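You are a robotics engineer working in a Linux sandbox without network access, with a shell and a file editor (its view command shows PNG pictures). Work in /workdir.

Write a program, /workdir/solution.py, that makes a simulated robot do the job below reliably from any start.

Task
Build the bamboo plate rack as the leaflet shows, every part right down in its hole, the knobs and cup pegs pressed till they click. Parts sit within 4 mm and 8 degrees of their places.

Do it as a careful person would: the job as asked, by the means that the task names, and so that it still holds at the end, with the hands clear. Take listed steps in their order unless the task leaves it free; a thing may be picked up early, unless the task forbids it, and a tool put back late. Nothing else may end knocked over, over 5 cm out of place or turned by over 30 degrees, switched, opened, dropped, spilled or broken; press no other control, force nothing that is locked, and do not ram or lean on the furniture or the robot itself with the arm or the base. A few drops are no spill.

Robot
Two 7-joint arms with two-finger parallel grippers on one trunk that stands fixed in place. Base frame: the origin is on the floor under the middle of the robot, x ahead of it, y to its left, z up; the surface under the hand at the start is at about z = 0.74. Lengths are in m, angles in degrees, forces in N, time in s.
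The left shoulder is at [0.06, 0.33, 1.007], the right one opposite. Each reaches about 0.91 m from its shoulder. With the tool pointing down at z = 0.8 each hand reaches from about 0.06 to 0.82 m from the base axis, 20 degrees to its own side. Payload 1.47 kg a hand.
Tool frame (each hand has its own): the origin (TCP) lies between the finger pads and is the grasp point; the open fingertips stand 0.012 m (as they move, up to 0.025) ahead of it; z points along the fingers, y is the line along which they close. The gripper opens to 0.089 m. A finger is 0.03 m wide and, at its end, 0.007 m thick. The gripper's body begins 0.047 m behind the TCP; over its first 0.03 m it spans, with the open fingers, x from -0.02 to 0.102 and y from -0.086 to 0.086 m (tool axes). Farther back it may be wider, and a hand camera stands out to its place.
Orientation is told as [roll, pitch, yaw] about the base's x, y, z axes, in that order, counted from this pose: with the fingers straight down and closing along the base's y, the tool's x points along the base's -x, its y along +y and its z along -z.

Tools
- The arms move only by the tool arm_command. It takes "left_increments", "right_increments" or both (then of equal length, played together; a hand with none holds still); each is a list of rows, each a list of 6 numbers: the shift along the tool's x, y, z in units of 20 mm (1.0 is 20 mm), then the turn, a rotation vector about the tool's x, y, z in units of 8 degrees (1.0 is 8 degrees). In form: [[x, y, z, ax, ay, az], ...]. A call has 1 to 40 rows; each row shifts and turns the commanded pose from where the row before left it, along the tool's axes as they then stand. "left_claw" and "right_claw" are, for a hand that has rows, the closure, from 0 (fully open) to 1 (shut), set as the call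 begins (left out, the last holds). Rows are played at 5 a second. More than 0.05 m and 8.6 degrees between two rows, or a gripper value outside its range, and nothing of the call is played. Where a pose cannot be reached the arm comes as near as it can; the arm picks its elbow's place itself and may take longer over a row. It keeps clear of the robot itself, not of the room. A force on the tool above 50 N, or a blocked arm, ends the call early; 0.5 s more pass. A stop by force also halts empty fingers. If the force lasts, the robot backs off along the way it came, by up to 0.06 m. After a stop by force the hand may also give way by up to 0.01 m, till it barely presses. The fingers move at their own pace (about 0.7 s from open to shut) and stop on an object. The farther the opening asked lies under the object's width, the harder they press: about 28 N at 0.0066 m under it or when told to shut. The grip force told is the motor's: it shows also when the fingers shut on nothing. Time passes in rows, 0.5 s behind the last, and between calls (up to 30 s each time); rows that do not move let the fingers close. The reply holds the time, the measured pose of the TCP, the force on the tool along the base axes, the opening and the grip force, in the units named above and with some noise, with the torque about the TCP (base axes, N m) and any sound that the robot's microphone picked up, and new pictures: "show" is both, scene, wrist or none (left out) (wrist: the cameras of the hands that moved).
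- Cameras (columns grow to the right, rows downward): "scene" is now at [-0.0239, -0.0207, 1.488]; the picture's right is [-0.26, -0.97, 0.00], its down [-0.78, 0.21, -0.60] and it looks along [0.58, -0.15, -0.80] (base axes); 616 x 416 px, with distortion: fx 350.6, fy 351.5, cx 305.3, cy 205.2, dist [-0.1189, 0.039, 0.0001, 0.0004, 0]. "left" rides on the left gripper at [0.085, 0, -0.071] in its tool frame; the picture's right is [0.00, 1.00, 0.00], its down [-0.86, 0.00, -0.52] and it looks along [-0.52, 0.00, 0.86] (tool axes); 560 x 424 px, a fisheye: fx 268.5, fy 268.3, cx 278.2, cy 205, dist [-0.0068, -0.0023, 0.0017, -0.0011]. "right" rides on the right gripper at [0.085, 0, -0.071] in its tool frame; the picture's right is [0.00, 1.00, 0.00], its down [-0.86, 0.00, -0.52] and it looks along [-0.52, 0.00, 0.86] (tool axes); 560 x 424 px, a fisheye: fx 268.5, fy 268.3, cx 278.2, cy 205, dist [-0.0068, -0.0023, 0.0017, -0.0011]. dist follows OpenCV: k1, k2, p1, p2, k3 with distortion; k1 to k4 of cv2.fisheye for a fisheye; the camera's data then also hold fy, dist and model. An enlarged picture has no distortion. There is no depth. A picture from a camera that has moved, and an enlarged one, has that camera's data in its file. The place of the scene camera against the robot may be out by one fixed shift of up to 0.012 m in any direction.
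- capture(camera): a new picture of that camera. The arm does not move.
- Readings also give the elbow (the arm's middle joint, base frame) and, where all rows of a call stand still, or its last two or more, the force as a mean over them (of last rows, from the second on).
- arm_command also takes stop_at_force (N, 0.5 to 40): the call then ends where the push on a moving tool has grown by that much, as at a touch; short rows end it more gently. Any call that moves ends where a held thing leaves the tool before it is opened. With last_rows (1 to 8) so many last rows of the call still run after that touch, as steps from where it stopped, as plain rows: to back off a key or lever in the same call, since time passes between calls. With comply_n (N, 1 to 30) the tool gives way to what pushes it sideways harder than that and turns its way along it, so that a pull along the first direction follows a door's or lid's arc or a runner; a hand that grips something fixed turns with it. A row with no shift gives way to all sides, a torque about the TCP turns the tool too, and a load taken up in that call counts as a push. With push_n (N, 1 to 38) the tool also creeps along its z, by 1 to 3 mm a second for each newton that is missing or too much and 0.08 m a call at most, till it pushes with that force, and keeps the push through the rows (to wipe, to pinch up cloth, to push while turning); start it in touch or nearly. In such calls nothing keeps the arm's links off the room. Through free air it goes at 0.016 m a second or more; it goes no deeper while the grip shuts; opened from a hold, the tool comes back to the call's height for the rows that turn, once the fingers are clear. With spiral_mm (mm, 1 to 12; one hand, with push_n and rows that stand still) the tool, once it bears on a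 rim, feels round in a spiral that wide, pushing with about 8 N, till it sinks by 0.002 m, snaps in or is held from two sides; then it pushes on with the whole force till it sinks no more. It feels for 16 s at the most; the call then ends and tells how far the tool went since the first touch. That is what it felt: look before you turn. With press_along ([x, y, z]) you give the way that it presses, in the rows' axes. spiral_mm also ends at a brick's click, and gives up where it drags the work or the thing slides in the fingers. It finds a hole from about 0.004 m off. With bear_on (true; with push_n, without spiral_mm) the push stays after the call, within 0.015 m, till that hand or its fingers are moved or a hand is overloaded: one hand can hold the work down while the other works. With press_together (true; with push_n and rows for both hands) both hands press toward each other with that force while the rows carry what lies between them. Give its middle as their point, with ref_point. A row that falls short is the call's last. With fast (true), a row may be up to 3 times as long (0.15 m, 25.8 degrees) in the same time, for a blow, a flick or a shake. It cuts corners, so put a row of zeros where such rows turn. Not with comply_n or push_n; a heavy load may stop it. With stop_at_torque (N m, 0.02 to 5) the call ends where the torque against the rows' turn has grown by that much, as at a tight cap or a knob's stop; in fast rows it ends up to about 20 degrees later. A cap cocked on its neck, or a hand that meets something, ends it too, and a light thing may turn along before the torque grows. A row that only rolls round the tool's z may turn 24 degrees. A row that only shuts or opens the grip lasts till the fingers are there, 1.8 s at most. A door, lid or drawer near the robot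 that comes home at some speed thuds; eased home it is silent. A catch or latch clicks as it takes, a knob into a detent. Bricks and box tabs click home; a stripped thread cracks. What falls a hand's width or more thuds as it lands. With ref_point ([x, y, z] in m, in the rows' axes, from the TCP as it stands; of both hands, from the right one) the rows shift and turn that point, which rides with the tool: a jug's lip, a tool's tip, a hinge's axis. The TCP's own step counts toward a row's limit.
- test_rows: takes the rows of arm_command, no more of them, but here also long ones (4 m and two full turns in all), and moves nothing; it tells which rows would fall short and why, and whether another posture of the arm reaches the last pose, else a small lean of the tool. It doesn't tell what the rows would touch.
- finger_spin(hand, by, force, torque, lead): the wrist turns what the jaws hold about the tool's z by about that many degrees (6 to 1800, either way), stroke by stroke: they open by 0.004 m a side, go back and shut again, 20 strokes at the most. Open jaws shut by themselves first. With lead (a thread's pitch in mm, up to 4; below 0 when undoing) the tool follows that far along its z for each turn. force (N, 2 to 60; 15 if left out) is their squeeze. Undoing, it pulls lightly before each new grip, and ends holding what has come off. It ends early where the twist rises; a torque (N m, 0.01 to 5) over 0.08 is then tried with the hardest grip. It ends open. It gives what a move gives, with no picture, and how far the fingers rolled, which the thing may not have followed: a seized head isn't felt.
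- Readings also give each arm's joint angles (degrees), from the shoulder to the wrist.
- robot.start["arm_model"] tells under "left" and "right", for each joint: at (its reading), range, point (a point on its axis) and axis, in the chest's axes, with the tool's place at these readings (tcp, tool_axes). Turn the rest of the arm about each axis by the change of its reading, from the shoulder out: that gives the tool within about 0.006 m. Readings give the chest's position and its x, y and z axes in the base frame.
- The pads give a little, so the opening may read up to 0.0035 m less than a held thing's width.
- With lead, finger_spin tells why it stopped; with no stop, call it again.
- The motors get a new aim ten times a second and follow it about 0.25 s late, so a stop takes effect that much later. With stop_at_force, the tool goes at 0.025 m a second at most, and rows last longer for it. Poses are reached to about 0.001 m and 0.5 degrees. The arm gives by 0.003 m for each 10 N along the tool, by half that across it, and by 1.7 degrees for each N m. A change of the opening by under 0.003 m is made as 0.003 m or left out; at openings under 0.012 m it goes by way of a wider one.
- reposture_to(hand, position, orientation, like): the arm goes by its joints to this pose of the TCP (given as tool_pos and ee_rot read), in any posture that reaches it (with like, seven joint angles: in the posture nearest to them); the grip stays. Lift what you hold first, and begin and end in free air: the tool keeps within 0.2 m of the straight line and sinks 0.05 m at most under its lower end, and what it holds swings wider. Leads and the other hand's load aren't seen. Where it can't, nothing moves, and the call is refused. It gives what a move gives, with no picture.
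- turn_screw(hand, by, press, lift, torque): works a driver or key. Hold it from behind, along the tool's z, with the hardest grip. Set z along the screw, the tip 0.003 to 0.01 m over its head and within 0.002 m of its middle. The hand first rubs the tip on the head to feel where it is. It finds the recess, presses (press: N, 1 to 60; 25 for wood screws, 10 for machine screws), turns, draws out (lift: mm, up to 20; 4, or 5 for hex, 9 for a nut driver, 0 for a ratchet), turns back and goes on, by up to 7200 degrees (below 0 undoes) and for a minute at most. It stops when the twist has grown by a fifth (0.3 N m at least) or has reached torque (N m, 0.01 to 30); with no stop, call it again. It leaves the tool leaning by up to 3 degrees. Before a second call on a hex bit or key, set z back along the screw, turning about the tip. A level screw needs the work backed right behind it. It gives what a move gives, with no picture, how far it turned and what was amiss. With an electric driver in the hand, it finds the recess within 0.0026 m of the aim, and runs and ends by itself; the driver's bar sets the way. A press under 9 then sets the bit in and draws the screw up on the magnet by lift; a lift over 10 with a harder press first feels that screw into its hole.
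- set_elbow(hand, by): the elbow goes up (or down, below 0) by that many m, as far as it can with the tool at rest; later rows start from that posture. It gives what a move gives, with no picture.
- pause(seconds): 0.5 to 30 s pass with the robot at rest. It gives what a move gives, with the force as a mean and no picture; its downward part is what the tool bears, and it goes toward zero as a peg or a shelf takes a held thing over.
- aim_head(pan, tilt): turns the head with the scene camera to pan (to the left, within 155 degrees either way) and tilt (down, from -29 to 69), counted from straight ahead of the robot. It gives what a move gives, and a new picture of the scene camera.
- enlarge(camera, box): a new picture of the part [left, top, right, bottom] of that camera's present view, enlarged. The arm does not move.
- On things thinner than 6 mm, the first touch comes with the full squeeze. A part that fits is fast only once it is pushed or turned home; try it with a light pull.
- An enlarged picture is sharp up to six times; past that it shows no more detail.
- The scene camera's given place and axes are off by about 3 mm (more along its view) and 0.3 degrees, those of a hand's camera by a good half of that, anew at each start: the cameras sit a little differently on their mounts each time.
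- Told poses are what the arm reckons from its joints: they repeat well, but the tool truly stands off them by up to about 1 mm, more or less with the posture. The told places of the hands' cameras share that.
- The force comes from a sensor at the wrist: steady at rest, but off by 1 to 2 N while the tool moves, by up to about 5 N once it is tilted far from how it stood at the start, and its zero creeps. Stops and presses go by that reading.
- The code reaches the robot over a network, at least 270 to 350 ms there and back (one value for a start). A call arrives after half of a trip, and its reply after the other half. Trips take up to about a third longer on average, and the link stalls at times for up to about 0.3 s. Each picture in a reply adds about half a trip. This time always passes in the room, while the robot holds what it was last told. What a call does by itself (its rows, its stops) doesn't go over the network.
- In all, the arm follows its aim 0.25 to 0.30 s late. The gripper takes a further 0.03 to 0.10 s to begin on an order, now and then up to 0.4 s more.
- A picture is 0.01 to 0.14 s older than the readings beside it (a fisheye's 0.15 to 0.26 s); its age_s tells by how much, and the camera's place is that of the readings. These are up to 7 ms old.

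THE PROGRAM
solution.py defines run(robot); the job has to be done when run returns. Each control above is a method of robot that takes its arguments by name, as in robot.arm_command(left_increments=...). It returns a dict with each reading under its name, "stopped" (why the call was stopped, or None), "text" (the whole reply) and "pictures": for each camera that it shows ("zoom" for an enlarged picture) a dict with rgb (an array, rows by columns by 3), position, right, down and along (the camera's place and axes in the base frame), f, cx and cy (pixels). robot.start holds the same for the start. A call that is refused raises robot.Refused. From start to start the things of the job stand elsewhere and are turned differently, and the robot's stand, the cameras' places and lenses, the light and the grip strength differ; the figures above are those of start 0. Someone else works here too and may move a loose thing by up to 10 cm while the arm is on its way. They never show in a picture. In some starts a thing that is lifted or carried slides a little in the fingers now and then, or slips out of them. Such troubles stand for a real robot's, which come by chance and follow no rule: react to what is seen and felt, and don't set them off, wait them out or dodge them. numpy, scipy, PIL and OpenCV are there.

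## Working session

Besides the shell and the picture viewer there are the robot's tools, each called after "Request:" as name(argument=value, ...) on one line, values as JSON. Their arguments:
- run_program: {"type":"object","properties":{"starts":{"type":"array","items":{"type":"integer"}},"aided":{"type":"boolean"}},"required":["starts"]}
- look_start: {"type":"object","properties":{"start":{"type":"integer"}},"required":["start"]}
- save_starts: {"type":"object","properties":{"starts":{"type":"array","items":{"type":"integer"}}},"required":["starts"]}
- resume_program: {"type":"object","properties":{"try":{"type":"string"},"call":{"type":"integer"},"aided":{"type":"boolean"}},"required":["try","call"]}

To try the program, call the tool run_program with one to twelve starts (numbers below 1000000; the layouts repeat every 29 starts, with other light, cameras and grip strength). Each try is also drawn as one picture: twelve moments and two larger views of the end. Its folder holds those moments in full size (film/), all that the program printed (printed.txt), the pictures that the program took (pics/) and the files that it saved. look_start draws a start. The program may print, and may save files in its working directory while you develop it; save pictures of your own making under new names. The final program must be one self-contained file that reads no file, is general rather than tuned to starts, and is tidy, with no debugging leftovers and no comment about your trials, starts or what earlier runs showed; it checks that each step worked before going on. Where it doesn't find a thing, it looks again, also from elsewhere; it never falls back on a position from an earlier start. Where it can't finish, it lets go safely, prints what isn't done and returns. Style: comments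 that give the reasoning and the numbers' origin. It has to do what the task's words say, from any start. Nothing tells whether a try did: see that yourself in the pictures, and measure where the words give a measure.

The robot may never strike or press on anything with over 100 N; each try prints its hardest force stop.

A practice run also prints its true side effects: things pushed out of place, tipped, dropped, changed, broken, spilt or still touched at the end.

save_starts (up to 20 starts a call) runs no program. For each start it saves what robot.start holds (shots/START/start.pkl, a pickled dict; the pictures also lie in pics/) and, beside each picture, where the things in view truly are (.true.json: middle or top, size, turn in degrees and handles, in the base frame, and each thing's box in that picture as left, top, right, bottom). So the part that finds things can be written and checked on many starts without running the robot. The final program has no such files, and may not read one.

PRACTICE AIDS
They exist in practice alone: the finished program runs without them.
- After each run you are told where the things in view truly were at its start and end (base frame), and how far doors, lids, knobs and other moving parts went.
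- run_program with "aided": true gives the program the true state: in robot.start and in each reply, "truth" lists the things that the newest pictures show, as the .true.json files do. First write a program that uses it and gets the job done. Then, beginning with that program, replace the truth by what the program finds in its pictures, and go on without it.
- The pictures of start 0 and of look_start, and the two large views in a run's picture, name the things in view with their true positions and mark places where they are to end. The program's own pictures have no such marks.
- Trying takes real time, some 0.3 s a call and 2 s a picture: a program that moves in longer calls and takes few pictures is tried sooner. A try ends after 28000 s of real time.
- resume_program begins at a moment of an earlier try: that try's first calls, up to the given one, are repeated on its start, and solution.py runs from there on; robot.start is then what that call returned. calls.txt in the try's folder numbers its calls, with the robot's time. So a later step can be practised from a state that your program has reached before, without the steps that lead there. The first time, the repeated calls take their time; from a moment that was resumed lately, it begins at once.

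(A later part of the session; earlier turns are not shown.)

```bash
cd /workdir && cat src/c_hand.py
```

```text
# ----------------------------------------------------------------------------
# The hands
# ----------------------------------------------------------------------------

WIDE_OPEN = 88.7 * MM
STILL = [0.0] * 6


class Trouble(Exception):
    """A step went wrong; `thing`, if given, has to be looked for again."""

    def __init__(self, text, thing=None):
        super().__init__(text)
        self.thing = thing


def tool(x=0.0, y=0.0, z=0.0, yaw=0.0, tilt=0.0, roll=0.0):
    """A tool pose. With all angles 0 the fingers point down and the camera is on the
    robot's side of them; tilt points the fingers away from the camera."""
    return pose(x, y, z, yaw, -tilt, roll) @ np.diag([-1.0, 1, -1, 1])


def fingertip(opening):
    """How far the fingertips stand ahead of the TCP: they swing on links, from 12 mm when
    wide open to 24.5 mm when nearly shut."""
    return 24.5 * MM - 12.5 * MM * ((opening - 8 * MM) / (WIDE_OPEN - 8 * MM)) ** 2


def hand_boxes(opening):
    """The hand as boxes (low and high corner) in the tool frame, measured in side views."""
    half, tip = opening / 2 / MM, fingertip(opening) / MM
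    finger = [((-16, half, tip - 14), (16, half + 8, tip)),
              ((-16, half, tip - 36), (16, half + 14, tip - 14)),
              ((-16, half + 3, -20), (16, half + 14, tip - 36)),        # set back behind the pad
              ((-14, half + 3, -42), (14, half + 32, -18)),             # knuckle
              ((-14, half + 3, -80), (14, min(half + 52, 90), -38))]    # links
    mirrored = [((a[0], -b[1], a[2]), (b[0], -a[1], b[2])) for a, b in finger]
    body = [((-24, -53, -65), (31, 53, -47)), ((-38, -53, -160), (38, 53, -65)),
            ((72, -15, -103), (112, 15, -66)),                          # camera
            ((-58, -15, -135), (90, 15, -85)),                          # its strut, and a block behind
            ((-60, -60, -300), (60, 60, -160))]                         # wrist
    return np.array(finger + mirrored + body) * MM


def box_gaps(boxes, points):
    """Distance of each point from the nearest box."""
    outside = np.maximum(np.maximum(boxes[:, 0] - points[:, None], points[:, None] - boxes[:, 1]), 0)
    return np.sqrt((outside ** 2).sum(axis=2).min(axis=1))


def clearance(T, opening, balls, load=None):
    """The least gap, up to 30 mm, between the balls and a hand at T with the balls `load` in it."""
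    local = apply(inv(T), balls[:, :3])
    near = (np.abs(local - [0.025, 0, -0.135]) < balls[:, 3:] + [0.12, 0.12, 0.195]).all(axis=1)
    gap = np.min(box_gaps(hand_boxes(opening), local[near]) - balls[near, 3], initial=30 * MM)
    if load is not None:
        bounds = np.array([[load[:, :3].min(axis=0), load[:, :3].max(axis=0)]])
        near = box_gaps(bounds, local) < balls[:, 3] + load[:, 3].max() + 30 * MM
        apart = np.linalg.norm(local[near, None] - load[:, :3], axis=2) - balls[near, 3:] - load[:, 3]
        gap = np.min(apart, initial=gap)
    return gap


def lowest(T, opening):
    """Height of the lowest corner of a hand at T."""
    return T[2, 3] + (hand_boxes(opening) * T[2, :3]).min(axis=1).sum(axis=1).min()


class Arm:
    """The arm's joints, from the model that the robot gives.

    Left to itself the arm lets its elbow wander with every long turn of the hand, till a joint
    meets its stop. So long ways go by the joints, between postures with the elbow straight up.
    """

    def __init__(self, model, chest):
        self.at, self.range = np.array(model["at"]) * DEG, np.array(model["range"]) * DEG
        self.points, self.axes = np.array(model["point"]) + chest, unit(np.array(model["axis"]))
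        self.crosses = np.array([np.cross(np.eye(3), axis) for axis in self.axes])
        self.tool = np.eye(4)
        self.tool[:3] = np.array([*model["tool_axes"], np.add(model["tcp"], chest)]).T
        self.shoulder = self.points[0]

    def forward(self, joints):
        """The tool's pose, and a point on each joint's axis and that axis."""
        T, points, axes = np.eye(4), [], []
        for point, axis, cross, angle in zip(self.points, self.axes, self.crosses, joints - self.at):
            points.append(apply(T, point))
            axes.append(T[:3, :3] @ axis)
            link = np.eye(4)
            link[:3, :3] += np.sin(angle) * cross + (1 - np.cos(angle)) * cross @ cross
            link[:3, 3] = point - link[:3, :3] @ point
            T = T @ link
        return T @ self.tool, np.array(points), np.array(axes)

    def posture(self, T, near=None):
        """Joint angles for the pose T, or None. The third joint, which swings the elbow aside,
        stays at 0 or as it is in `near`."""
        if near is None:
            near = np.array([0, 0, 0, 100, 0, 80, 0]) * DEG
            offset = T[:3, 3] - 0.25 * T[:3, 2] - self.shoulder
            near[0] = np.arctan2(offset[1], offset[0]) * self.axes[0, 2]
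            start, _, axes = self.forward(near)
            near[6] = yaw_of(T @ inv(start)) * axes[6, 2]
        joints, free = near.copy(), np.arange(7) != 2
        for _ in range(15):
            now, points, axes = self.forward(joints)
            error = np.r_[T[:3, 3] - now[:3, 3], untwist(T @ inv(now))[3:]]
            if np.abs(error).max() < 0.3 * MM:
                joints[6] = (joints[6] + np.pi) % (2 * np.pi) - np.pi
                return joints if self.slack(joints) > 0 and self.stretch(joints) < 0.644 else None
            jacobian = np.c_[np.cross(axes, now[:3, 3] - points), axes].T[:, free]
            step = np.linalg.solve(jacobian.T @ jacobian + 1e-5 * np.eye(6), jacobian.T @ error)
            joints[free] += step / max(np.abs(step).max() / 0.5, 1)
        return None

    def slack(self, joints):
        """The least angle that a joint has left to its stop."""
        return np.minimum(joints - self.range[:, 0], self.range[:, 1] - joints).min()

    def stretch(self, joints):
        """From shoulder to wrist; with the arm straight it is 0.65 m."""
        return np.linalg.norm(self.forward(joints)[1][5] - self.shoulder)

    def sweep(self, start, goal):
        """Tool poses, about 15 mm apart, as the joints go evenly from one posture to another."""
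        count = int(np.abs((goal - start) * [0.7, 0.7, 0.4, 0.5, 0.3, 0.3, 0.11]).sum() / (20 * MM)) + 2
        return [self.forward(joints)[0] for joints in np.linspace(start, goal, count)]


class Hand:
    """One arm with its gripper and camera.

    The robot takes steps from the pose it was last told, so that pose is tracked in `aim`.
    """

    def __init__(self, robot, side):
        self.robot, self.side, self.reply = robot, side, robot.start
        self.sign = 1 if side == "left" else -1
        self.arm = Arm(robot.start["arm_model"][side], robot.start["chest position"])
        self.aim = self.now
        self.lens = {k: v for k, v in robot.start["pictures"][side].items() if k != "rgb"}
        self.mount = inv(self.now) @ View(robot.start["pictures"][side]).told
        self.correction = np.eye(4)       # of the camera's told pose; see Job.calibrate
        self.claw = 0.0
        self.clicked = False              # whether a click was heard since this was last cleared
        self.load = None                  # the part that is held,
        self.held = None                  # its pose in the tool frame,
        self.source = None                # the pose that it was taken from,
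        self.width = None                 # and its width between the pads

    @property
    def now(self):
        roll, pitch, yaw = np.array(self.reply[self.side + "_ee_rot"]) * DEG
        return tool(*self.reply[self.side + "_tool_pos"], yaw, -pitch, roll)

    @property
    def joints(self):
        return np.array(self.reply[self.side + "_joint angles"]) * DEG

    @property
    def opening(self):
        return self.reply[self.side + "_width"]

    def holds(self):
        """The opening may read up to 3.5 mm under a held thing's width."""
        return -4.5 * MM < self.opening - self.width < 3.5 * MM

    def note(self, reply):
        self.reply = reply
        self.clicked |= "snap" in reply["text"]
        if self.load is not None and not self.holds():
            part, self.load, self.aim = self.load, None, self.now
            part.come_loose(self.now @ self.held)
            raise Trouble(f"the {part.name} has slipped out of the fingers", part)

    def rows(self, goals, step):
        """The robot's rows (units of 20 mm and 8 degrees) straight from `aim` through the goals."""
        poses = [self.aim]
        for goal in goals:
            start = poses[-1]
            way = untwist(inv(start) @ goal)
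            count = max(np.linalg.norm(way[:3]) / step, np.linalg.norm(way[3:]) / (5 * DEG), 1e-3)
            poses += [start @ twist(share * way) for share in span(0, 1, 1 / count)[1:]]
        return [(untwist(inv(a) @ b) / np.repeat([20 * MM, 8 * DEG], 3)).tolist() for a, b in zip(poses, poses[1:])]

    def play(self, rows, **options):
        options.update({self.side + "_increments": rows, self.side + "_claw": self.claw})
        self.note(self.robot.arm_command(**options))
        if "out of reach" in self.reply["text"]:
            self.aim = self.now
            raise Trouble(f"the {self.side} arm can't reach its goal")
        return self.reply["stopped"]

    def arrive(self, goal):
        """Checks the end of a move. The arm lands within about 1 mm, but after a hard press its
        aim may be up to 6 mm off the one that is tracked here."""
        miss = untwist(inv(goal) @ self.now)
        self.aim = goal
        if self.reply["stopped"] or np.linalg.norm(miss[:3]) > 12 * MM or np.linalg.norm(miss[3:]) > 4 * DEG:
            self.aim = self.now
            raise Trouble(f"the {self.side} hand fell short of its goal ({self.reply['stopped']})")

    def move(self, *goals, step=30 * MM, settle=0):
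        """Straight through free air. Two rows to settle bring the arm to rest for a picture."""
        rows = self.rows(goals, step) + [STILL] * settle
        any(self.play(rows[k:k + 40]) for k in range(0, len(rows), 40))
        self.arrive(goals[-1])

    def land(self, goal):
        """Straight to rest at goal, in free air, where the reading shows what the aim truly is."""
        self.move(goal, settle=2)
        if np.linalg.norm((self.now - goal)[:3, 3]) > 1.5 * MM:
            self.aim = self.now
            self.move(goal, settle=2)

    def swing(self, goal, joints):
        """To goal by the joints."""
        angles = Rotation.from_matrix((goal @ inv(tool()))[:3, :3]).as_euler("xyz", degrees=True)
        try:
            self.note(self.robot.reposture_to(hand=self.side, position=goal[:3, 3].tolist(),
                                              orientation=angles.tolist(), like=(joints / DEG).tolist()))
        except self.robot.Refused:        # then the same way by rows
            self.move(*self.arm.sweep(self.joints, joints)[1:-1], goal)
        self.arrive(goal)

    def feel(self, goal, force, step=2 * MM):
        """Straight toward goal till the push has grown by `force`; tells whether it did.

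        The arm stops 0.25 s late and gives 0.3 mm a newton: at 2 mm a row that adds 8 N.
        """
        start, rows = self.aim, self.rows([goal], step)
        touched = any(self.play(rows[k:k + 40], stop_at_force=force) for k in range(0, len(rows), 40))
        self.aim = goal
        if touched:                       # the aim then stays on the line, level with the tool
            along = unit(goal[:3, 3] - start[:3, 3])
            self.aim = moved(goal, *along * ((self.now[:3, 3] - goal[:3, 3]) @ along))
        return touched

    def spiral(self, width):
        """From a touch on a rim, feels round for the hole and sinks into it."""
        self.play([STILL] * 2, push_n=9, spiral_mm=width / MM, press_along=(-self.aim[2, :3]).tolist())
        self.aim = self.now
        if not self.reply["stopped"]:     # it still pushes; a stop by force makes it ease off
            self.feel(moved(self.aim, z=-20 * MM), 2)

    def press(self, line, force, done):
        """Pushes straight down from a touch till `done()` or till the push reaches `force`.

        The arm yields by 0.7 mm a newton, and a third as much outward, which would tip a post
        over. So it presses by small steps, and each brings the tool back over the pose `line`.
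        """
        inward = unit(self.arm.shoulder[:2] - line[:2, 3])
        idle = self.reply[self.side + "_force"][2]
        for _ in range(20):
            if done() or self.reply[self.side + "_force"][2] - idle > force:
                break
            drift = untwist(inv(moved(line, z=self.now[2, 3] - line[2, 3])) @ self.now)
            goal = moved(self.aim @ twist(-0.7 * drift), *inward * 0.8 * MM, -2.5 * MM)
            if self.play(self.rows([goal], 5 * MM) + [STILL] * 2):
                self.aim = self.now
                break
            self.aim = goal
        self.move(moved(line, z=self.now[2, 3] - line[2, 3]), step=5 * MM, settle=1)

    def set_opening(self, opening):
        """Takes effect with the next move."""
        self.claw = float(np.clip(1 - opening / WIDE_OPEN, 0, 1))

    def grip(self, opening):
        self.set_opening(opening)
        self.play([STILL] * 3)

    def look(self):
        return View(self.robot.capture(camera=self.side)["pictures"][self.side], self.correction)

    def zoom(self, points):
        """An enlarged picture that takes in the points, as far as the camera sees them."""
        pixels = to_pixels(self.lens, apply(inv(self.now @ self.mount @ self.correction), points))
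        size = np.array([560, 424])
        low, high = np.clip(pixels.min(axis=0), 0, size), np.clip(pixels.max(axis=0), 0, size)
        half = int(np.clip((high - low).max() / 2 + 8, 45, 150))
        u, v = np.clip((low + high) / 2, half, size - half).astype(int).tolist()
        reply = self.robot.enlarge(camera=self.side, box=[u - half, v - half, u + half, v + half])
        return View(reply["pictures"]["zoom"], self.correction)
```

```bash
cd /workdir && sed -n 1,400p src/d_job.py
```

```text
# ----------------------------------------------------------------------------
# The parts, and how each is taken
# ----------------------------------------------------------------------------

# pose: the tool in the part's frame; width: between the pads; cost: how much it is disliked
Grip = namedtuple("Grip", "pose width cost")
PLAY = 18 * MM               # the fingers come down this much wider than the part


def upright_grips(lowest_corner, width, tilts, yaw=0):
    """Grips from above that keep the pads' lowest corner that many mm over the part's foot."""
    tip = fingertip(width * MM)
    return [Grip(tool(z=lowest_corner * MM + tip * np.cos(t) + 16 * MM * abs(np.sin(t)), yaw=yaw * DEG, tilt=t),
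                 width * MM, 0) for t in np.array(tilts) * DEG]


def lying_grips(place, width, depth, yaw=0, tilts=(0, 20, 35, -20, -35), turn=0, cost=0):
    """Grips from above of a part that lies on its side, after that turn about its z. The pads
    reach `depth` below the point `place` of the part; all in mm."""
    lying = pose(pitch=90 * DEG) @ pose(yaw=turn * DEG) @ pose(*np.negative(place) * MM)
    return [Grip(inv(lying) @ grip.pose, grip.width, cost)
            for half_turn in (0, 180) for grip in upright_grips(-depth, width, tilts, yaw + half_turn)]


class Kind:
    """What is known of a kind of part; sizes in mm.

    turns: the turns about its z that leave it alike.  depth: how far it goes into its seat.
    hover: height of its foot over the seat's rim for the last look.  catch: how far over its
    seat it stands once it is safely in its hole.  clicks: whether it has to be pressed home.
    outline: what is fitted in pictures.  spread: the opening with which the fingertips push on it.
    """

    def __init__(self, name, shape, grips, turns, depth, hover, catch, clicks=False, outline=None, spread=0):
        self.name, self.shape, self.outline, self.grips = name, shape, outline or shape, grips
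        self.turns, self.clicks = [pose(yaw=a * DEG) for a in turns], clicks
        self.depth, self.hover, self.catch, self.spread = depth * MM, hover * MM, catch * MM, spread * MM
        # Tool poses for a push on its top; tilted fingers push with their lowest edge.
        yaw = yaw_of(grips[0].pose @ inv(tool()))
        self.pushes = [tool(yaw=yaw, tilt=t * DEG) @ pose(x=-15 * MM * np.sign(t), z=-fingertip(self.spread) - MM)
                       for t in (0, 8, 15, 22)]


ANY_TURN, HALF_TURNS = range(0, 360, 15), (0, 180)
TILTS = (0, 8, 15, 22, 30)   # a tilt adds reach, and keeps the wrist off the leaflet
POSTS = Kind("post", POST, upright_grips(74, 18, TILTS), ANY_TURN, 18, 20, 9)
RAILS = Kind("cup rail", RAIL, upright_grips(3, 26, (0, 8, 15, -8), yaw=90), HALF_TURNS, 24, 12, 12,
             outline=Holes(RAIL.post_holes + RAIL.peg_holes))
# Knobs and pegs slide in as far as their snap, 2 mm and 5 mm over the seat.
KNOBS = Kind("knob", KNOB, upright_grips(2.5, 24, TILTS), ANY_TURN, 8, 25, 4.5, clicks=True)
PEGS = Kind("cup peg", PEG, upright_grips(20, 14, TILTS), ANY_TURN, 11, 18, 8, clicks=True)
# A hoop's round bar lies 9 mm behind the fingertips. The hand is rolled about the bar, or its
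# camera would see the hoop edge-on.
HOOPS = Kind("hoop", HOOP, [Grip(tool(z=HOOP.bar, tilt=t * DEG, roll=r * DEG) @ pose(z=-15 * MM), 8 * MM, 0)
                            for r in (-20, -12, 12, 20) for t in (0, 10, -10)], HALF_TURNS, 16, 15, 8)
# In a tight corner the pot is pinched by its wall, 16 mm deep; the flat pads stay 11 mm apart there.
WALL_GRIPS = [Grip(tool(0, y * MM, 77 * MM, tilt=t * DEG) @ pose(z=-16 * MM), 11 * MM, 2)
              for y in (19.5, -19.5) for t in (0, 12, 22)]
POTS = Kind("pot", POT, upright_grips(55, 50, (0, 10, 20)) + WALL_GRIPS, ANY_TURN, 16, 25, 8, spread=42)


# For a part that has fallen over: its grips, and the lean at which it is set down again. From
# there a knob and the rail drop onto their bases, and the hand needn't turn so far.
RIGHTING = {
    POSTS: (lying_grips((0, 0, 75), 18, 7), 0),
    RAILS: ([grip for y in (0, 60, -60) for grip in lying_grips((0, y, 8), 16, -3, 90, [0])], 45),
    KNOBS: (lying_grips((0, 0, 11), 24, 10), 30),
    PEGS: (lying_grips((0, 0, 40), 14, 5), 0),
    HOOPS: (lying_grips((0, 0, 89), 8, 2, 90, [0], 90)
            + [grip for x in (40, -40) for grip in lying_grips((x, 0, 45), 8, 2, 0, (0, 15, -15), 90, np.inf)], 0),
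    POTS: (lying_grips((0, 0, 45), 50, 16), 0)}


class Thing:
    """Something on the bench. It may sit on another thing, and then moves with that.

    finder(views, region) gives its (score, pose); a score under `sure` calls for another look.
    """

    def __init__(self, name, balls, finder=None, sure=0.0):
        self.name, self.balls, self.finder, self.sure = name, balls, finder, sure
        self.parent = self.local = self.kind = None
        self.astray = False               # whether it was put in badly or has fallen

    @property
    def pose(self):
        return self.local if self.parent is None else self.parent.pose @ self.local

    @pose.setter
    def pose(self, T):
        self.local = T if self.parent is None else inv(self.parent.pose) @ T


class Part(Thing):
    def __init__(self, kind, finder=None, sure=0.0):
        super().__init__(kind.name, kind.shape.balls, finder, sure)
        self.kind = kind
        self.sunk = 0.0                   # how deep it stands in a hole
        self.seat = None                  # the seat that it was put in

    @property
    def lies(self):
        return lean_of(self.pose) > 35 * DEG

    def come_loose(self, T, sunk=0.0):
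        self.stand_in(None, T, sunk)
        self.seat, self.astray = None, True

    def stand_in(self, parent, local, sunk):
        self.parent, self.local, self.sunk = parent, local, sunk
        return self


def level(T, z):
    return pose(T[0, 3], T[1, 3], z, yaw_of(T))


# ----------------------------------------------------------------------------
# The bench: where things are, and how the hands get about between them
# ----------------------------------------------------------------------------

BENCH = ((0.2, 0.85), (-0.7, 0.55))       # the part of the bench that the arms reach
LOOKOUT = 1.08                            # height of the TCP for wide looks: over the leaflet
# Each hand's wide looks (x, y), for the first search and for a second from elsewhere.
LOOKOUTS = {"left": [[(0.38, 0.36), (0.42, 0.1)], [(0.46, 0.26), (0.34, 0.04)]],
            "right": [[(0.36, -0.46), (0.42, -0.22)], [(0.46, -0.38), (0.34, -0.08)]]}


class Bench:
    def __init__(self, robot):
        self.left, self.right = self.hands = Hand(robot, "left"), Hand(robot, "right")
        # Each `sure` lies midway between the thing's score and that of anything else on the bench.
        self.frame = Thing("frame", FRAME_BALLS, find_frame, 0.55)
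        self.leaflet = Thing("leaflet", np.vstack([LEAFLET_BALLS, WALL_BALLS]), self.find_leaflet, 0.3)
        self.rail = Part(RAILS, find_rail, 0.6)
        self.things = []

    def find_leaflet(self, views, _):
        """It stands close behind the frame."""
        return find_leaflet(views, self.frame.pose[:2, 3:] + [[0.09, 0.3], [-0.25, 0.15]])

    def add_knob(self, views):
        def finder(views, region):
            return find_knob(views, region, [t.pose for t in self.things if t.kind is KNOBS and t is not knob])

        knob = Part(KNOBS, finder, 0.33)
        self.add(knob, views)

    def add_stand(self, name, balls, items, sure, views):
        def finder(views, region):
            return find_stand(views, region, [(p.kind.shape, p.local) for p in parts if p.parent is stand])

        stand = Thing(name, balls, finder, sure)
        parts = [Part(kind).stand_in(stand, spot, STAND_TOP - spot[2, 3]) for kind, spot in items]
        self.add(stand, views)
        self.things += parts

    def add(self, thing, views):
        score, thing.pose = thing.finder(views, BENCH)
        if score < thing.sure:
            self.find_again(thing, near=False)
        self.things.append(thing)

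    def survey(self):
        for hand in self.hands:
            hand.swing(self.rest(hand), hand.arm.posture(self.rest(hand)))
        left, right = [self.wide_views(hand, LOOKOUTS[hand.side][0]) for hand in self.hands]
        for thing in (self.frame, self.leaflet, self.rail):
            self.add(thing, left[1:] + right[1:])
        self.add_stand("hoop stand", HOOP_STAND_BALLS, [(HOOPS, s) for s in HOOP_SPOTS], 0.3, left)
        self.add_stand("peg stand", PEG_STAND_BALLS,
                       [(POSTS, s) for s in POST_SPOTS] + [(PEGS, s) for s in PEG_SPOTS], 0.4, right)
        self.add_knob(left + right)
        self.add_knob(left + right)
        self.add(Part(POTS, find_pot, 0.5), left + right)

    def find_again(self, thing, near=True):
        """Looks within 13 cm of the thing's place (it may be moved by 10), then over the whole
        bench from elsewhere, and last from close by at the likeliest place."""
        for closely in [True] * near + [False, True]:
            if closely:
                spot = thing.pose[:2, 3]
                hand, middle = self.lookout(spot)
                aside = 0.06 * unit(middle - hand.arm.shoulder[:2])[::-1] * [1, -1]
                views, region = self.wide_views(hand, [middle + aside, middle - aside]), spot[:, None] + [-0.13, 0.13]
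            else:
                views, region = [v for h in self.hands for v in self.wide_views(h, LOOKOUTS[h.side][1])], BENCH
            score, thing.pose = thing.finder(views, region)
            if score >= thing.sure:
                return
        raise Trouble(f"the {thing.name} can't be found")

    def find_fallen(self, part):
        """Looks from three sides at where a part fell, and else at the likeliest place on the
        bench. It may lie anyhow: its colour gives some poses, and its edges decide among them."""
        kind, spot = part.kind, part.pose @ pose(z=part.kind.shape.height / 2)
        for attempt in range(4):
            (hand, middle), views = self.lookout(spot[:2, 3]), []
            for wind in (30, 120, 210):
                self.travel(hand, self.facing(hand, *middle, 1.02, wind * DEG), WIDE_OPEN)
                views.append(hand.zoom(ring(*spot[:2, 3], FRAME_TOP, 0.2, 8)))
                views[-1].hidden = self.hider(hand, part)
            fit = self.fit_fallen(part, views, spot[:2, 3:] + [-0.15, 0.15])
            if fit.support > 0.4:
                part.come_loose(fit.pose)
                before, spot = spot, fit.pose @ pose(z=kind.shape.height / 2)
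                if np.linalg.norm((spot - before)[:2, 3]) < 0.09:      # else not all three saw it well
                    return
            else:
                views = [v for h in self.hands for v in self.wide_views(h, LOOKOUTS[h.side][attempt % 2])]
                self.mark_strays(part, views)
                spot = find_stray(views, kind.shape, BENCH, 1)[0][1]
        raise Trouble(f"the fallen {part.name} can't be found")

    def mark_strays(self, part, views):
        colour = part.kind.shape.look
        known = [placed_balls(t.pose, t.balls + [0, 0, 0, 2 * MM]) for t in self.things
                 if t is self.leaflet or t.kind and t.kind.shape.look == colour and t is not part]
        for view in views:
            mark_strays(view, colour, np.vstack(known + [placed_balls(self.frame.pose, FRAME_WOOD)] * (colour == "wood")))

    def fit_fallen(self, part, views, region):
        shape = part.kind.shape
        self.mark_strays(part, views)
        guesses = [T for _, T in find_stray(views, shape, region, 12)[:14]]
        guesses += [tip_stray(views, shape, T) for T in guesses[:6]]
        fits = [Fit(views, part.kind.outline, T, [3 * MM] * 3 + [4 * DEG] * 3, {0: 3 * MM, 1: 3 * MM, 2: 6 * MM},
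                    pose(*apply(T, [0, 0, shape.height / 2]))) for T in guesses]
        best = max(fits, key=lambda fit: sum(fit.contrast(view) for view in views))
        if isinstance(shape, Turned) and lean_of(best.pose) > 10 * DEG:    # turn its x downward
            best.pose = best.pose @ pose(yaw=np.arctan2(-best.pose[2, 1], -best.pose[2, 0]))
        return best

    def lookout(self, spot):
        """The nearer hand, and a place for it near the spot, well within reach and before the leaflet."""
        hand = min(self.hands, key=lambda h: np.linalg.norm(spot - h.arm.shoulder[:2]))
        away = spot - hand.arm.shoulder[:2]
        middle = hand.arm.shoulder[:2] + unit(away) * np.clip(np.linalg.norm(away) - 0.04, 0.3, 0.52)
        limit = self.leaflet.pose[0, 3] - 0.08 if self.leaflet in self.things else 0.43
        return hand, np.minimum(middle, [limit, 1])

    def wide_views(self, hand, spots):
        views = []
        for x, y in spots:
            self.travel(hand, self.facing(hand, x, y, LOOKOUT), None if hand.load else WIDE_OPEN)
            views.append(hand.look())
        return views

    def calibrate(self, hand):
        """A camera sits up to 3 mm off its told place, and the holes have 0.5 mm of play. So the
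        frame's holes are seen from three sides, and one pose of the frame and one correction
        of the camera are fitted to all three pictures."""
        holes, matches = Holes(frame_holes()), []
        away = self.frame.pose[:2, 3] - hand.arm.shoulder[:2]
        spot = hand.arm.shoulder[:2] + unit(away) * min(np.linalg.norm(away) - 0.04, 0.6)
        for wind, z in ((30, 0.97), (120, 0.97), (210, 1.0)):
            self.travel(hand, self.facing(hand, *spot, z, wind * DEG), WIDE_OPEN)
            view = hand.zoom(apply(self.frame.pose, holes.points))
            view.hidden = self.hider(hand, self.frame)
            fit = Fit([view], holes, self.frame.pose, (5 * MM, 5 * MM, 3 * MM, 0.5 * DEG, 0.5 * DEG, 3 * DEG),
                      {0: 12 * MM, 1: 12 * MM, 5: 3 * DEG})
            found = level(fit.pose, FRAME_TOP)
            if fit.support < 0.6 or (matches and np.linalg.norm((found - self.frame.pose)[:2, 3]) > 8 * MM):
                raise Trouble("the frame isn't where it was", self.frame)
            matches += fit.matches
            self.frame.pose = found

        def errors(x):
            frame, residuals = self.frame.pose @ pose(x[0], x[1], 0, x[2]), []
            for (view, points, pixels, across), slip in zip(matches, x[9:].reshape(-1, 6)):
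                seen = view.project(apply(frame, points), view.told @ twist(x[3:9]) @ twist(slip))
                residuals.append(((seen - pixels) * across).sum(axis=1) / 0.6)
            # The mount errs by about 2 mm and 0.2 degrees, the arm by 0.3 mm from pose to pose.
            prior = [2 * MM] * 3 + [0.2 * DEG] * 3 + ([0.3 * MM] * 3 + [0.04 * DEG] * 3) * len(matches)
            return np.concatenate(residuals + [x[3:] / prior])

        x = least_squares(errors, np.zeros(9 + 6 * len(matches)), x_scale=MM).x
        hand.correction = twist(x[3:9])
        self.frame.pose = self.frame.pose @ pose(x[0], x[1], 0, x[2])

    def obstacles(self, *skip):
        skip += tuple(hand.load for hand in self.hands)
        return np.vstack([np.zeros((0, 4))] + [placed_balls(t.pose, t.balls) for t in self.things if t not in skip])

    def hider(self, hand, *skip, floor=0.0):
        """What the hand's camera can't see: behind the fingers, behind other things, under `floor`."""
        balls, to_tool = self.obstacles(*skip), inv(hand.now)
        if hand.load is not None and hand.load not in skip:
            balls = np.vstack([balls, placed_balls(hand.now @ hand.held, hand.load.balls)])
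        boxes = hand_boxes(hand.opening - 2 * MM)[:11]    # narrower: an outline along the pads tells nothing

        def hidden(eye, points):
            ends = np.vstack([points, eye])
            near = balls[box_gaps(np.array([[ends.min(axis=0), ends.max(axis=0)]]), balls[:, :3]) < balls[:, 3]]
            rays, centres = unit(points - eye), near[:, :3] - eye
            ahead = np.minimum(rays @ centres.T, np.linalg.norm(points - eye, axis=1)[:, None])
            behind_ball = ((centres ** 2).sum(axis=1) + ahead * (ahead - 2 * rays @ centres.T) < near[:, 3] ** 2)
            start = apply(to_tool, eye)
            share = (boxes - start) / (apply(to_tool, points) - start + 1e-9)[:, None, None]
            enter, leave = share.min(axis=2).max(axis=2), share.max(axis=2).min(axis=2)
            return behind_ball.any(axis=1) | ((enter < leave) & (enter < 1)).any(axis=1) | (points[:, 2] < floor)

        return hidden

    def facing(self, hand, x, y, z, wind=30 * DEG):
        """Fingers down, the camera toward the shoulder but `wind` short of the last joint's stop."""
        return tool(x, y, z, np.arctan2(y - hand.arm.shoulder[1], x - hand.arm.shoulder[0]) + hand.sign * wind)

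    def rest(self, hand):
        return self.facing(hand, 0.36, 0.44 * hand.sign, LOOKOUT)

    def route(self, hand, goal, opening):
        """The lowest clear way up, across and down, drawn back from the leaflet if need be, as a
        list of (pose, joints) from the top of the way up to the top of the way down; or None."""
        balls, arm = self.obstacles(), hand.arm
        load = None if hand.load is None else placed_balls(hand.held, hand.load.balls[::2])
        # The arm model is good to 6 mm in the middle of a swing and exact at its ends.
        best_gap, best = 0.5 * MM, None
        for height in span(min(hand.aim[2, 3], goal[2, 3]), 1.16, 20 * MM):
            a, b = [moved(T, z=max(height - T[2, 3], 0)) for T in (hand.aim, goal)]
            first, last = arm.posture(a, hand.joints), arm.posture(b)
            if first is None or last is None:
                continue
            end_gap = min(clearance(T, opening, balls, load) for T in (a, b))
            for back in (0, 0.06, 0.12):
                if end_gap <= best_gap:
                    break
                stops = [(a, first), (b, last)]
                if back:
                    via = moved(arm.forward((first + last) / 2)[0], x=-back)
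                    stops.insert(1, (via, arm.posture(via)))
                    if stops[1][1] is None:
                        continue
                way = [T for (_, p), (_, q) in zip(stops, stops[1:]) for T in arm.sweep(p, q)]
                gap = min(clearance(T, opening, balls, load) - min(k, len(way) - 1 - k, 4) * (1.5 * MM + back / 200)
                          for k, T in enumerate(way))
                if load is not None:      # a turning load may also swing down to the bench
                    gap = min(gap, min(bottom(T, load) for T in way) - TABLE)
                if gap > best_gap:
                    best_gap, best = gap, stops
                if gap >= 15 * MM:
                    return stops
        return best

    def travel(self, hand, goal, opening=None):
        """To a pose in free air, with the other hand at rest; empty fingers are set to `opening`
        on the way down."""
        other = self.left if hand is self.right else self.right
        if np.linalg.norm((other.aim - self.rest(other))[:3, 3]) > 0.02:
            self.go(other, self.rest(other))
        self.go(hand, goal, opening)

    def go(self, hand, goal, opening=None):
        turn = np.linalg.norm(untwist(goal @ inv(hand.aim))[3:])
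        if np.linalg.norm((goal - hand.aim)[:2, 3]) > 15 * MM or turn > 10 * DEG:
            stops = self.route(hand, goal, max(hand.opening, opening or 0))
            if stops is None:
                raise Trouble(f"the {hand.side} hand has no clear way")
            if stops[0][0][2, 3] > hand.aim[2, 3] + MM:
                hand.move(stops[0][0])
            for stop in stops[1:]:
                hand.swing(*stop)
        if opening is not None:
            hand.set_opening(opening)
        hand.land(goal)


def strain(hand, T, rise, opening, balls):
    """How awkward it is for the hand to come down by `rise` to T; inf if it can't.

    It counts gaps under 15 mm, an arm near its full stretch, joints within 25 degrees of their
    stops, the tool's lean, and a little for winding up the wrist.
    """
    gap = min(clearance(moved(T, z=z), opening, balls) for z in (0, 20 * MM, 45 * MM))
    if gap < MM or lowest(T, opening) < TABLE + 1.5 * MM:
        return np.inf
    low = hand.arm.posture(T)
    high = None if low is None else hand.arm.posture(moved(T, z=rise + 20 * MM), low)
    if high is None or abs(high[6] - low[6]) > np.pi:
        return np.inf
    slack = min(hand.arm.slack(low), hand.arm.slack(high))
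    if slack < 6 * DEG:
        return np.inf
    return (4 * max(1 - gap / (15 * MM), 0) ** 2 + max((hand.arm.stretch(high) - 0.61) / 0.025, 0) ** 2
            + 2 * max(1 - slack / (25 * DEG), 0) ** 2 + (lean_of(T @ inv(tool())) / (30 * DEG)) ** 2
            + 0.2 * (1 - abs(low[6]) / np.pi) ** 2)


def rise_over(part, T, opening):
    """How far over the pose T the hand waits, so that the fingertips clear the part by 12 mm."""
    top = placed_balls(part.pose, part.balls)[:, 2:].sum(axis=1).max()
    return max(top + 12 * MM - lowest(T, opening), 30 * MM)


# ----------------------------------------------------------------------------
# The job
# ----------------------------------------------------------------------------
```

```bash
cd /workdir && sed -n 401,770p src/d_job.py
```

```text
# kind: of the part; parent: what it goes on; local: its pose there
Seat = namedtuple("Seat", "kind parent local")
Plan = namedtuple("Plan", "cost hand part grip turn")


class Job(Bench):
    def seats(self):
        """In the leaflet's order. The hoops go from right to left, so that the left hand never
        reaches over one."""
        return ([Seat(POSTS, self.frame, pose(*s, -POSTS.depth)) for s in POST_SEATS]
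                + [Seat(RAILS, self.frame, pose(POST_SEATS[0][0], 0, POST_SHOULDER - POSTS.depth))]
                + [Seat(KNOBS, self.rail, pose(*h[:3])) for h in RAIL.post_holes]
                + [Seat(PEGS, self.rail, pose(h[0], h[1], h[2] - PEGS.depth)) for h in RAIL.peg_holes]
                + [Seat(HOOPS, self.frame, pose(*s, -HOOPS.depth)) for s in HOOP_SEATS[::-1]]
                + [Seat(POTS, self.frame, pose(*POT_SEAT, -POTS.depth))])

    def persist(self, action, *arguments):
        """Tries an action up to five times, each time after seeing to what went wrong."""
        for remaining in reversed(range(5)):
            try:
                return action(*arguments)
            except Trouble as trouble:
                if not remaining:
                    raise
                print(f"Trying again: {trouble}.")
                thing = trouble.thing
                if thing is not None and thing.astray:
                    self.find_fallen(thing)
                elif thing is not None:
                    self.find_again(thing.parent or thing)

    def fill(self, seat):
        """Goes on from wherever an earlier attempt at this seat ended."""
        part = next((t for t in self.things if t.kind and t.seat is seat), None)
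        if part is None:
            for _ in range(3):
                fallen = next((t for t in self.things if t.astray and t.lies), None)
                if fallen is not None:
                    self.stand_up(fallen, seat)
            hand = next((h for h in self.hands if h.load), None) or self.take(self.choose(seat))
            part = hand.load
            felt_home = self.put(hand, seat)
            if self.stands(hand, part) and felt_home:
                return
        self.push_home(part)

    # ---- taking a part ----

    def seat_strains(self, hand, seat, grip_pose, width, balls):
        """The strain of putting a part in, for each of its turns."""
        kind, T = seat.kind, seat.parent.pose @ seat.local
        return [strain(hand, T @ turn @ grip_pose, kind.depth + kind.hover, width + 10 * MM, balls)
                for turn in kind.turns]

    def takes(self, part, grips):
        """Plans for each way that a hand can take the part."""
        balls = self.obstacles(part)
        for hand, grip, turn in product(self.hands, grips, part.kind.turns):
            T, opening = part.pose @ turn @ grip.pose, grip.width + PLAY
            # The fingers feel for what a fallen part lies on, so they need no room there.
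            T = moved(T, z=4 * MM * part.lies)
            cost = strain(hand, T, rise_over(part, T, opening), opening, balls)
            if cost < np.inf:
                crossing = np.clip(-5 * hand.sign * part.pose[1, 3], -0.5, 1)      # each arm keeps to its side
                yield Plan(cost + crossing, hand, part, grip, turn)

    def has_way(self, plan):
        T, opening = plan.part.pose @ plan.turn @ plan.grip.pose, plan.grip.width + PLAY
        return self.route(plan.hand, moved(T, z=rise_over(plan.part, T, opening)), max(plan.hand.opening, opening))

    def plans(self, part, seat):
        balls, rests = self.obstacles(part, seat.parent), {}
        for plan in self.takes(part, part.kind.grips):
            key = plan.hand, id(plan.grip)
            if key not in rests:
                rests[key] = min(self.seat_strains(plan.hand, seat, plan.grip.pose, plan.grip.width, balls))
            if rests[key] < np.inf:
                yield plan._replace(cost=plan.cost + plan.grip.cost + rests[key])

    def choose(self, seat):
        """The easiest plan to which the way is clear. Of like parts the two nearest come first,
        so that the camera needn't look past the others."""
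        parts = [t for t in self.things if t.kind is seat.kind and t.seat is None]
        parts = [t for t in parts if t.astray] or sorted(parts, key=lambda t: t.pose[0, 3])
        for some in (parts[:2], parts[2:]):
            plans = sorted((plan for part in some for plan in self.plans(part, seat)), key=lambda plan: plan.cost)
            plan = next(filter(self.has_way, plans[:12]), None)
            if plan:
                return plan
        raise Trouble(f"no hand reaches both a {seat.kind.name} and its seat", parts[0])

    def sight(self, hand, part):
        """Measures a part, as it stands on the bench or in its stand, in an enlarged picture."""
        reach, has_front = 12 * MM, len(part.kind.turns) == 2
        view = hand.zoom(extent(part.pose, part.balls, reach))
        view.hidden = self.hider(hand, part, part.parent, floor=part.pose[2, 3] + part.sunk - 0.5 * MM)
        fit = Fit([view], part.kind.outline, part.pose,
                  (5 * MM, 5 * MM, 0.3 * MM, 0.15 * DEG, 0.15 * DEG, 4 * DEG * has_front),
                  {0: reach, 1: reach, **({5: 5 * DEG} if has_front else {})})
        if fit.support < 0.5:
            raise Trouble(f"the {part.name} isn't where it was", part)
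        if part.parent is not None:       # the stand is where its parts are
            part.parent.pose = level(fit.pose @ inv(part.local), TABLE)
        part.pose = fit.pose

    def take(self, plan):
        _, hand, part, grip, turn = plan
        goal, opening = part.pose @ turn @ grip.pose, grip.width + PLAY
        rise = rise_over(part, goal, opening)
        self.travel(hand, moved(goal, z=rise), opening)
        if not part.lies:                 # else it has just been measured
            self.sight(hand, part)
        goal = part.pose @ turn @ grip.pose
        hand.move(moved(goal, z=rise - 8 * MM), step=10 * MM)
        touched = hand.feel(moved(goal, z=-3 * MM), 3) if part.lies else hand.feel(goal, 5, step=5 * MM)
        if touched and hand.now[2, 3] > goal[2, 3] + 2 * MM * part.lies:
            hand.move(moved(goal, z=rise), step=10 * MM)
            raise Trouble(f"the fingers met something on their way to the {part.name}", part)
        before, hand.width = hand.now, grip.width
        hand.grip(0)
        if not hand.holds():
            hand.grip(opening)
            hand.move(moved(goal, z=rise), step=10 * MM)
            raise Trouble(f"the fingers missed the {part.name}", part)
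        # The pads centre the part between them; along them it stays where it stood.
        offset = (inv(before) @ goal)[:3, 3] * [1, 0, 1]
        hand.load, hand.held, hand.source = part, pose(*offset) @ inv(grip.pose), part.pose @ turn
        hand.move(moved(hand.aim, z=part.sunk + 15 * MM), step=6 * MM)
        return hand

    # ---- a part that has fallen over ----

    def clearings(self, part, lean):
        """Poses of the part at that lean, in the three places before the frame with the most room."""
        balls, turn = self.obstacles(part), pose(yaw=90 * DEG * (part.kind is HOOPS))
        T = pose(pitch=lean) @ turn @ pose(z=-part.kind.shape.height / 2 * (lean > 60 * DEG))
        T = moved(T, z=TABLE - bottom(T, part.balls))
        spots = apply(level(self.frame.pose, TABLE), [(x, y, 0) for x in (-0.15, -0.19) for y in span(-0.15, 0.15, 0.05)])

        def room(points):
            return (np.linalg.norm(points[:, None] - balls[:, :3], axis=2) - balls[:, 3]).min()

        spots = sorted(spots, key=lambda spot: 0.1 * abs(spot[1]) - room(spot[None]))[:3]
        poses = [pose(*spot[:2], 0, yaw * DEG) @ T for spot in spots for yaw in range(0, 360, 15)]
        return [T for T in poses if room(apply(T, part.balls[:, :3])) > part.balls[:, 3].max() + 25 * MM]

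    def plan_righting(self, part, seat):
        """The plan to take a lying part and the pose to set it down in: upright if any grip
        allows that, else lying as it is but out in the open."""
        grips, lean = RIGHTING[part.kind]
        balls, takes = self.obstacles(part), sorted(self.takes(part, grips), key=lambda plan: plan.cost)
        upright = [plan for plan in takes if plan.grip.cost < np.inf]
        if part.kind is HOOPS:            # the same hand goes on to the seat with it
            at_seat = self.obstacles(part, seat.parent)
            upright = [plan for plan in upright
                       if min(self.seat_strains(plan.hand, seat, HOOPS.grips[0].pose, 8 * MM, at_seat)) < np.inf]
        for plans, stops in ((upright, self.clearings(part, lean * DEG)), (takes, self.clearings(part, 90 * DEG))):
            options = [(plan.cost + strain(plan.hand, moved(stop @ plan.grip.pose, z=5 * MM), 20 * MM,
                                           plan.grip.width + 10 * MM, balls), plan, stop)
                       for plan in plans[:16] for stop in stops]
            for cost, plan, stop in sorted(options, key=lambda option: option[0]):
                if cost < np.inf and self.has_way(plan):
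                    return plan, stop
        raise Trouble(f"no hand reaches the fallen {part.name}", part)

    def stand_up(self, part, seat):
        plan, stop = self.plan_righting(part, seat)
        hand = self.take(plan)
        goal = stop @ inv(hand.held)
        try:
            self.travel(hand, moved(goal, z=25 * MM))
        except Trouble:
            if hand.load is not None:
                self.put_back(hand)
            raise
        hand.feel(moved(goal, z=-10 * MM), 3)
        if part.kind is HOOPS and lean_of(stop) < 45 * DEG:
            self.roll_round_bar(hand)
        else:
            self.let_go(hand)
            self.find_fallen(part)

    def roll_round_bar(self, hand):
        """A hoop can't stand by itself. So while its feet are pressed on the bench, the hand rolls
        round its bar from level to 20 degrees short of upright. The pads' friction draws the
        bar up to 5 mm deeper between them, and the hand sinks as much."""
        part, hoop = hand.load, hand.aim @ hand.held
        bar = hoop @ pose(z=HOOP.bar)
        way = -np.sign(hand.held[2, 1])
        goals = [moved(bar @ pose(roll=way * angle * DEG) @ inv(bar) @ hand.aim, z=-(4 + angle / 14) * MM)
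                 for angle in range(0, 71, 5)]
        hand.move(*goals, step=2 * MM)
        hand.held = inv(hand.now) @ hoop
        hand.move(moved(hand.aim, z=30 * MM), step=6 * MM, settle=2)
        part.pose = hand.source = hoop

    # ---- putting it in ----

    def fit_in_hand(self, hand, views, floor=0.0):
        """Measures how the part sits between the fingers.

        It may have slid along them by some millimetres, and a hoop may have rolled about its
        bar, so fits are begun all along that way. One of them takes the place of the plain fit
        only if it lies on clearly sharper edges; the newest picture counts most.
        """
        kind, T = hand.load.kind, views[-1].told @ inv(hand.mount)
        views = [view.as_from(views[-1], self.hider(hand, hand.load, floor=floor)) for view in views]
        axes, roll = T @ pose(z=15 * MM), {3: 4 * DEG} if kind is HOOPS else {}
        sigma = (0.7 * MM, 0.3 * MM, 2 * MM, (2 if roll else 0.4) * DEG, 2 * DEG, 0.3 * DEG)
        fits = [Fit(views, kind.outline, T @ hand.held, [0.3 * MM] * 3 + [0.3 * DEG] * 3, axes=axes)]
        fits += [Fit(views, kind.outline, T @ pose(z=slide) @ hand.held, sigma,
                     {0: 3 * MM, 2: 1.5 * MM, 4: 5 * DEG, **roll}, axes) for slide in span(-9 * MM, 9 * MM, 3 * MM)]
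        best = max(fits, key=lambda fit: 0.015 * (fit is fits[0])
                   + np.average([fit.contrast(view) for view in views], weights=range(1, len(views) + 1)))
        hand.held = inv(T) @ best.pose

    def aim_at_seat(self, hand, seat, turn):
        """Looks from two heights at the part in the hand and at the holes round its seat."""
        kind, parent, local = seat
        holes = Holes(frame_holes() + [(*POT_SEAT, 0, 26 * MM)]) if parent is self.frame else RAILS.outline
        if kind is RAILS:                 # the rail hides the back bar, so go by the hoops' holes
            area = np.array([[0.01, 0.08, 0], [0.01, -0.08, 0], [-0.07, 0, 0]])
        else:
            area = np.vstack([ring(*local[:2, 3], local[2, 3] + kind.depth, 0.03, 8),
                              holes.points[np.linalg.norm(holes.points[:, :2] - local[:2, 3], axis=1) < 0.075]])
        area, views = apply(parent.pose, area), []
        for height in (25 * MM, 0):
            self.travel(hand, moved(parent.pose @ local @ turn @ inv(hand.held), z=kind.depth + kind.hover + height))
            views.append(hand.zoom(np.vstack([area, extent(hand.now @ hand.held, hand.load.balls, 6 * MM)])))
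            views[-1].hidden = self.hider(hand, parent, self.frame)
        self.fit_in_hand(hand, views)
        fit = Fit(views, holes, level(parent.pose, parent.pose[2, 3]),
                  (3 * MM, 3 * MM, 0.4 * MM, 0.1 * DEG, 0.1 * DEG, 0.5 * DEG),
                  {0: 7 * MM, 1: 7 * MM}, axes=pose(*area.mean(axis=0)))
        if fit.support < 0.5:
            raise Trouble("the rack isn't where it was", self.frame)
        parent.pose = fit.pose

    def put(self, hand, seat):
        """Feels the held part into its seat and lets go; tells whether it was felt to be home."""
        part, kind = hand.load, seat.kind
        strains = self.seat_strains(hand, seat, inv(hand.held), hand.width, self.obstacles(seat.parent))
        turn = kind.turns[np.argmin(strains)]

        def goal(height=0.0):
            return moved(seat.parent.pose @ seat.local @ turn @ inv(hand.held), z=height)

        def gap():
            return hand.now[2, 3] - goal()[2, 3]

        for attempt in range(3):
            self.aim_at_seat(hand, seat, turn)
            hand.clicked = False
            hand.move(goal(kind.depth + 8 * MM), step=6 * MM, settle=1)
            hand.feel(goal(-16 * MM), 9)
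            # A spiral may tip a tall part in the fingers, so that gets a second look first.
            if gap() > (3 * MM if kind is HOOPS else kind.catch) and (attempt or kind is HOOPS):
                hand.spiral((3 + attempt) * MM)
            if kind is PEGS and gap() < kind.catch:
                hand.press(goal(), 20, lambda: hand.clicked or gap() < -1.5 * MM)
            if kind.clicks and not hand.clicked:      # it may have slid up the fingers instead
                view = hand.zoom(extent(hand.now @ hand.held, part.balls, 6 * MM))
                self.fit_in_hand(hand, [view], floor=seat.parent.pose[2, 3] + RAIL.height - MM)
            if hand.clicked and kind.clicks or gap() < kind.catch:
                break
            hand.move(moved(hand.aim, z=kind.depth + kind.hover - gap()), step=4 * MM)
        else:
            raise Trouble(f"the {kind.name} doesn't go in")
        felt_home = hand.clicked if kind.clicks else abs(gap()) < 2 * MM
        part.stand_in(seat.parent, seat.local @ turn, kind.depth)
        part.seat, part.astray, hand.load, opening = seat, False, None, hand.width + 10 * MM
        hand.grip(opening)
        hand.move(goal(rise_over(part, goal(), opening)), step=12 * MM, settle=3)
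        return felt_home

    def stands(self, hand, part):
        """Whether a new picture shows the part in its seat. Its play lets it lean by up to 4 degrees."""
        kind, view = part.kind, hand.zoom(extent(part.pose, part.balls, 6 * MM))
        rim = part.pose @ pose(z=0 if kind in (RAILS, KNOBS) else kind.depth)
        view.hidden = self.hider(hand, part, part.parent, self.frame, floor=rim[2, 3] - 0.5 * MM)
        leans = {POSTS: (3, 4), HOOPS: (3,), PEGS: (3, 4)}.get(kind, ())
        fit = Fit([view], kind.outline, part.pose, (MM, MM, MM, 2 * DEG, 2 * DEG, 0.3 * DEG),
                  {k: 4 * DEG for k in leans} or {0: 2 * MM, 1: 2 * MM}, axes=rim)
        if fit.support > 0.5 and kind is not RAILS:
            part.pose = fit.pose
        return fit.support > 0.5

    def push_home(self, part):
        """Presses a part down with the fingertips, and hears or feels whether it is then home.

        The pads alone hold only about 14 N along a part, and a knob's snap takes more.
        """
        kind, balls = part.kind, self.obstacles(part, part.parent)
        seated = part.parent.pose @ part.seat.local
        top = level(part.pose @ pose(z=kind.shape.height), seated[2, 3] + kind.shape.height)

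        def cost(hand, T):                # the hand that is there already has just measured the part
            way = untwist(inv(hand.aim) @ T)
            return (strain(hand, moved(T, z=MM), kind.depth + 20 * MM, kind.spread, balls)
                    + 6 * np.linalg.norm(way[:3]) + 0.3 * np.linalg.norm(way[3:]))

        hand, goal = min(((h, top @ turn @ push) for h in self.hands for push in kind.pushes for turn in kind.turns),
                         key=lambda option: cost(*option))
        above = moved(goal, z=kind.depth + 8 * MM)
        self.travel(hand, moved(above, z=12 * MM), kind.spread)
        hand.grip(kind.spread)
        hand.clicked = False
        if hand.feel(moved(goal, z=-10 * MM), 4):
            hand.press(goal, 35 if kind.clicks else 12, lambda: kind.clicks and hand.clicked)
        height = hand.now[2, 3] - goal[2, 3]
        hand.move(above, step=6 * MM)
        # The fingertips give, so a part that is home reads up to 3 mm low.
        if not (kind.clicks and hand.clicked or -6 * MM < height < 2 * MM):
            part.come_loose(level(part.pose, seated[2, 3] + max(height, 0)), max(kind.depth - height, 0))
            raise Trouble(f"the {kind.name} isn't right down")

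    # ---- the end ----

    def let_go(self, hand):
        part, hand.load = hand.load, None
        part.pose = hand.aim @ hand.held
        hand.grip(hand.width + 10 * MM)
        hand.move(moved(hand.aim, z=rise_over(part, hand.aim, hand.opening)), step=12 * MM)

    def put_back(self, hand):
        """Sets a held part down where it was taken from, or else right below."""
        part = hand.load
        try:
            self.travel(hand, moved(hand.source @ inv(hand.held), z=part.sunk + 15 * MM))
        except Trouble:
            pass
        hand.feel(moved(hand.aim, z=TABLE - 5 * MM - bottom(hand.aim @ hand.held, part.balls)), 5)
        self.let_go(hand)

    def clear_hands(self):
        for hand in self.hands:
            if hand.load is not None:
                self.put_back(hand)
        for hand in self.hands:
            self.go(hand, self.rest(hand))


def run(robot):
    job, done = Job(robot), 0
    seats = job.seats()
    try:
        job.survey()
        for hand in (job.right, job.left):
            job.persist(job.calibrate, hand)
        for seat in seats:
            job.persist(job.fill, seat)
            done += 1
    except (Trouble, robot.Refused) as trouble:
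        print(f"Stopped: {trouble}.")
    try:
        job.clear_hands()
    except (Trouble, robot.Refused) as trouble:
        print(f"The hands aren't clear: {trouble}.")
    if done < len(seats):
        print("Not fitted:", ", ".join(seat.kind.name for seat in seats[done:]))
    else:
        print("The rack is built.")
```

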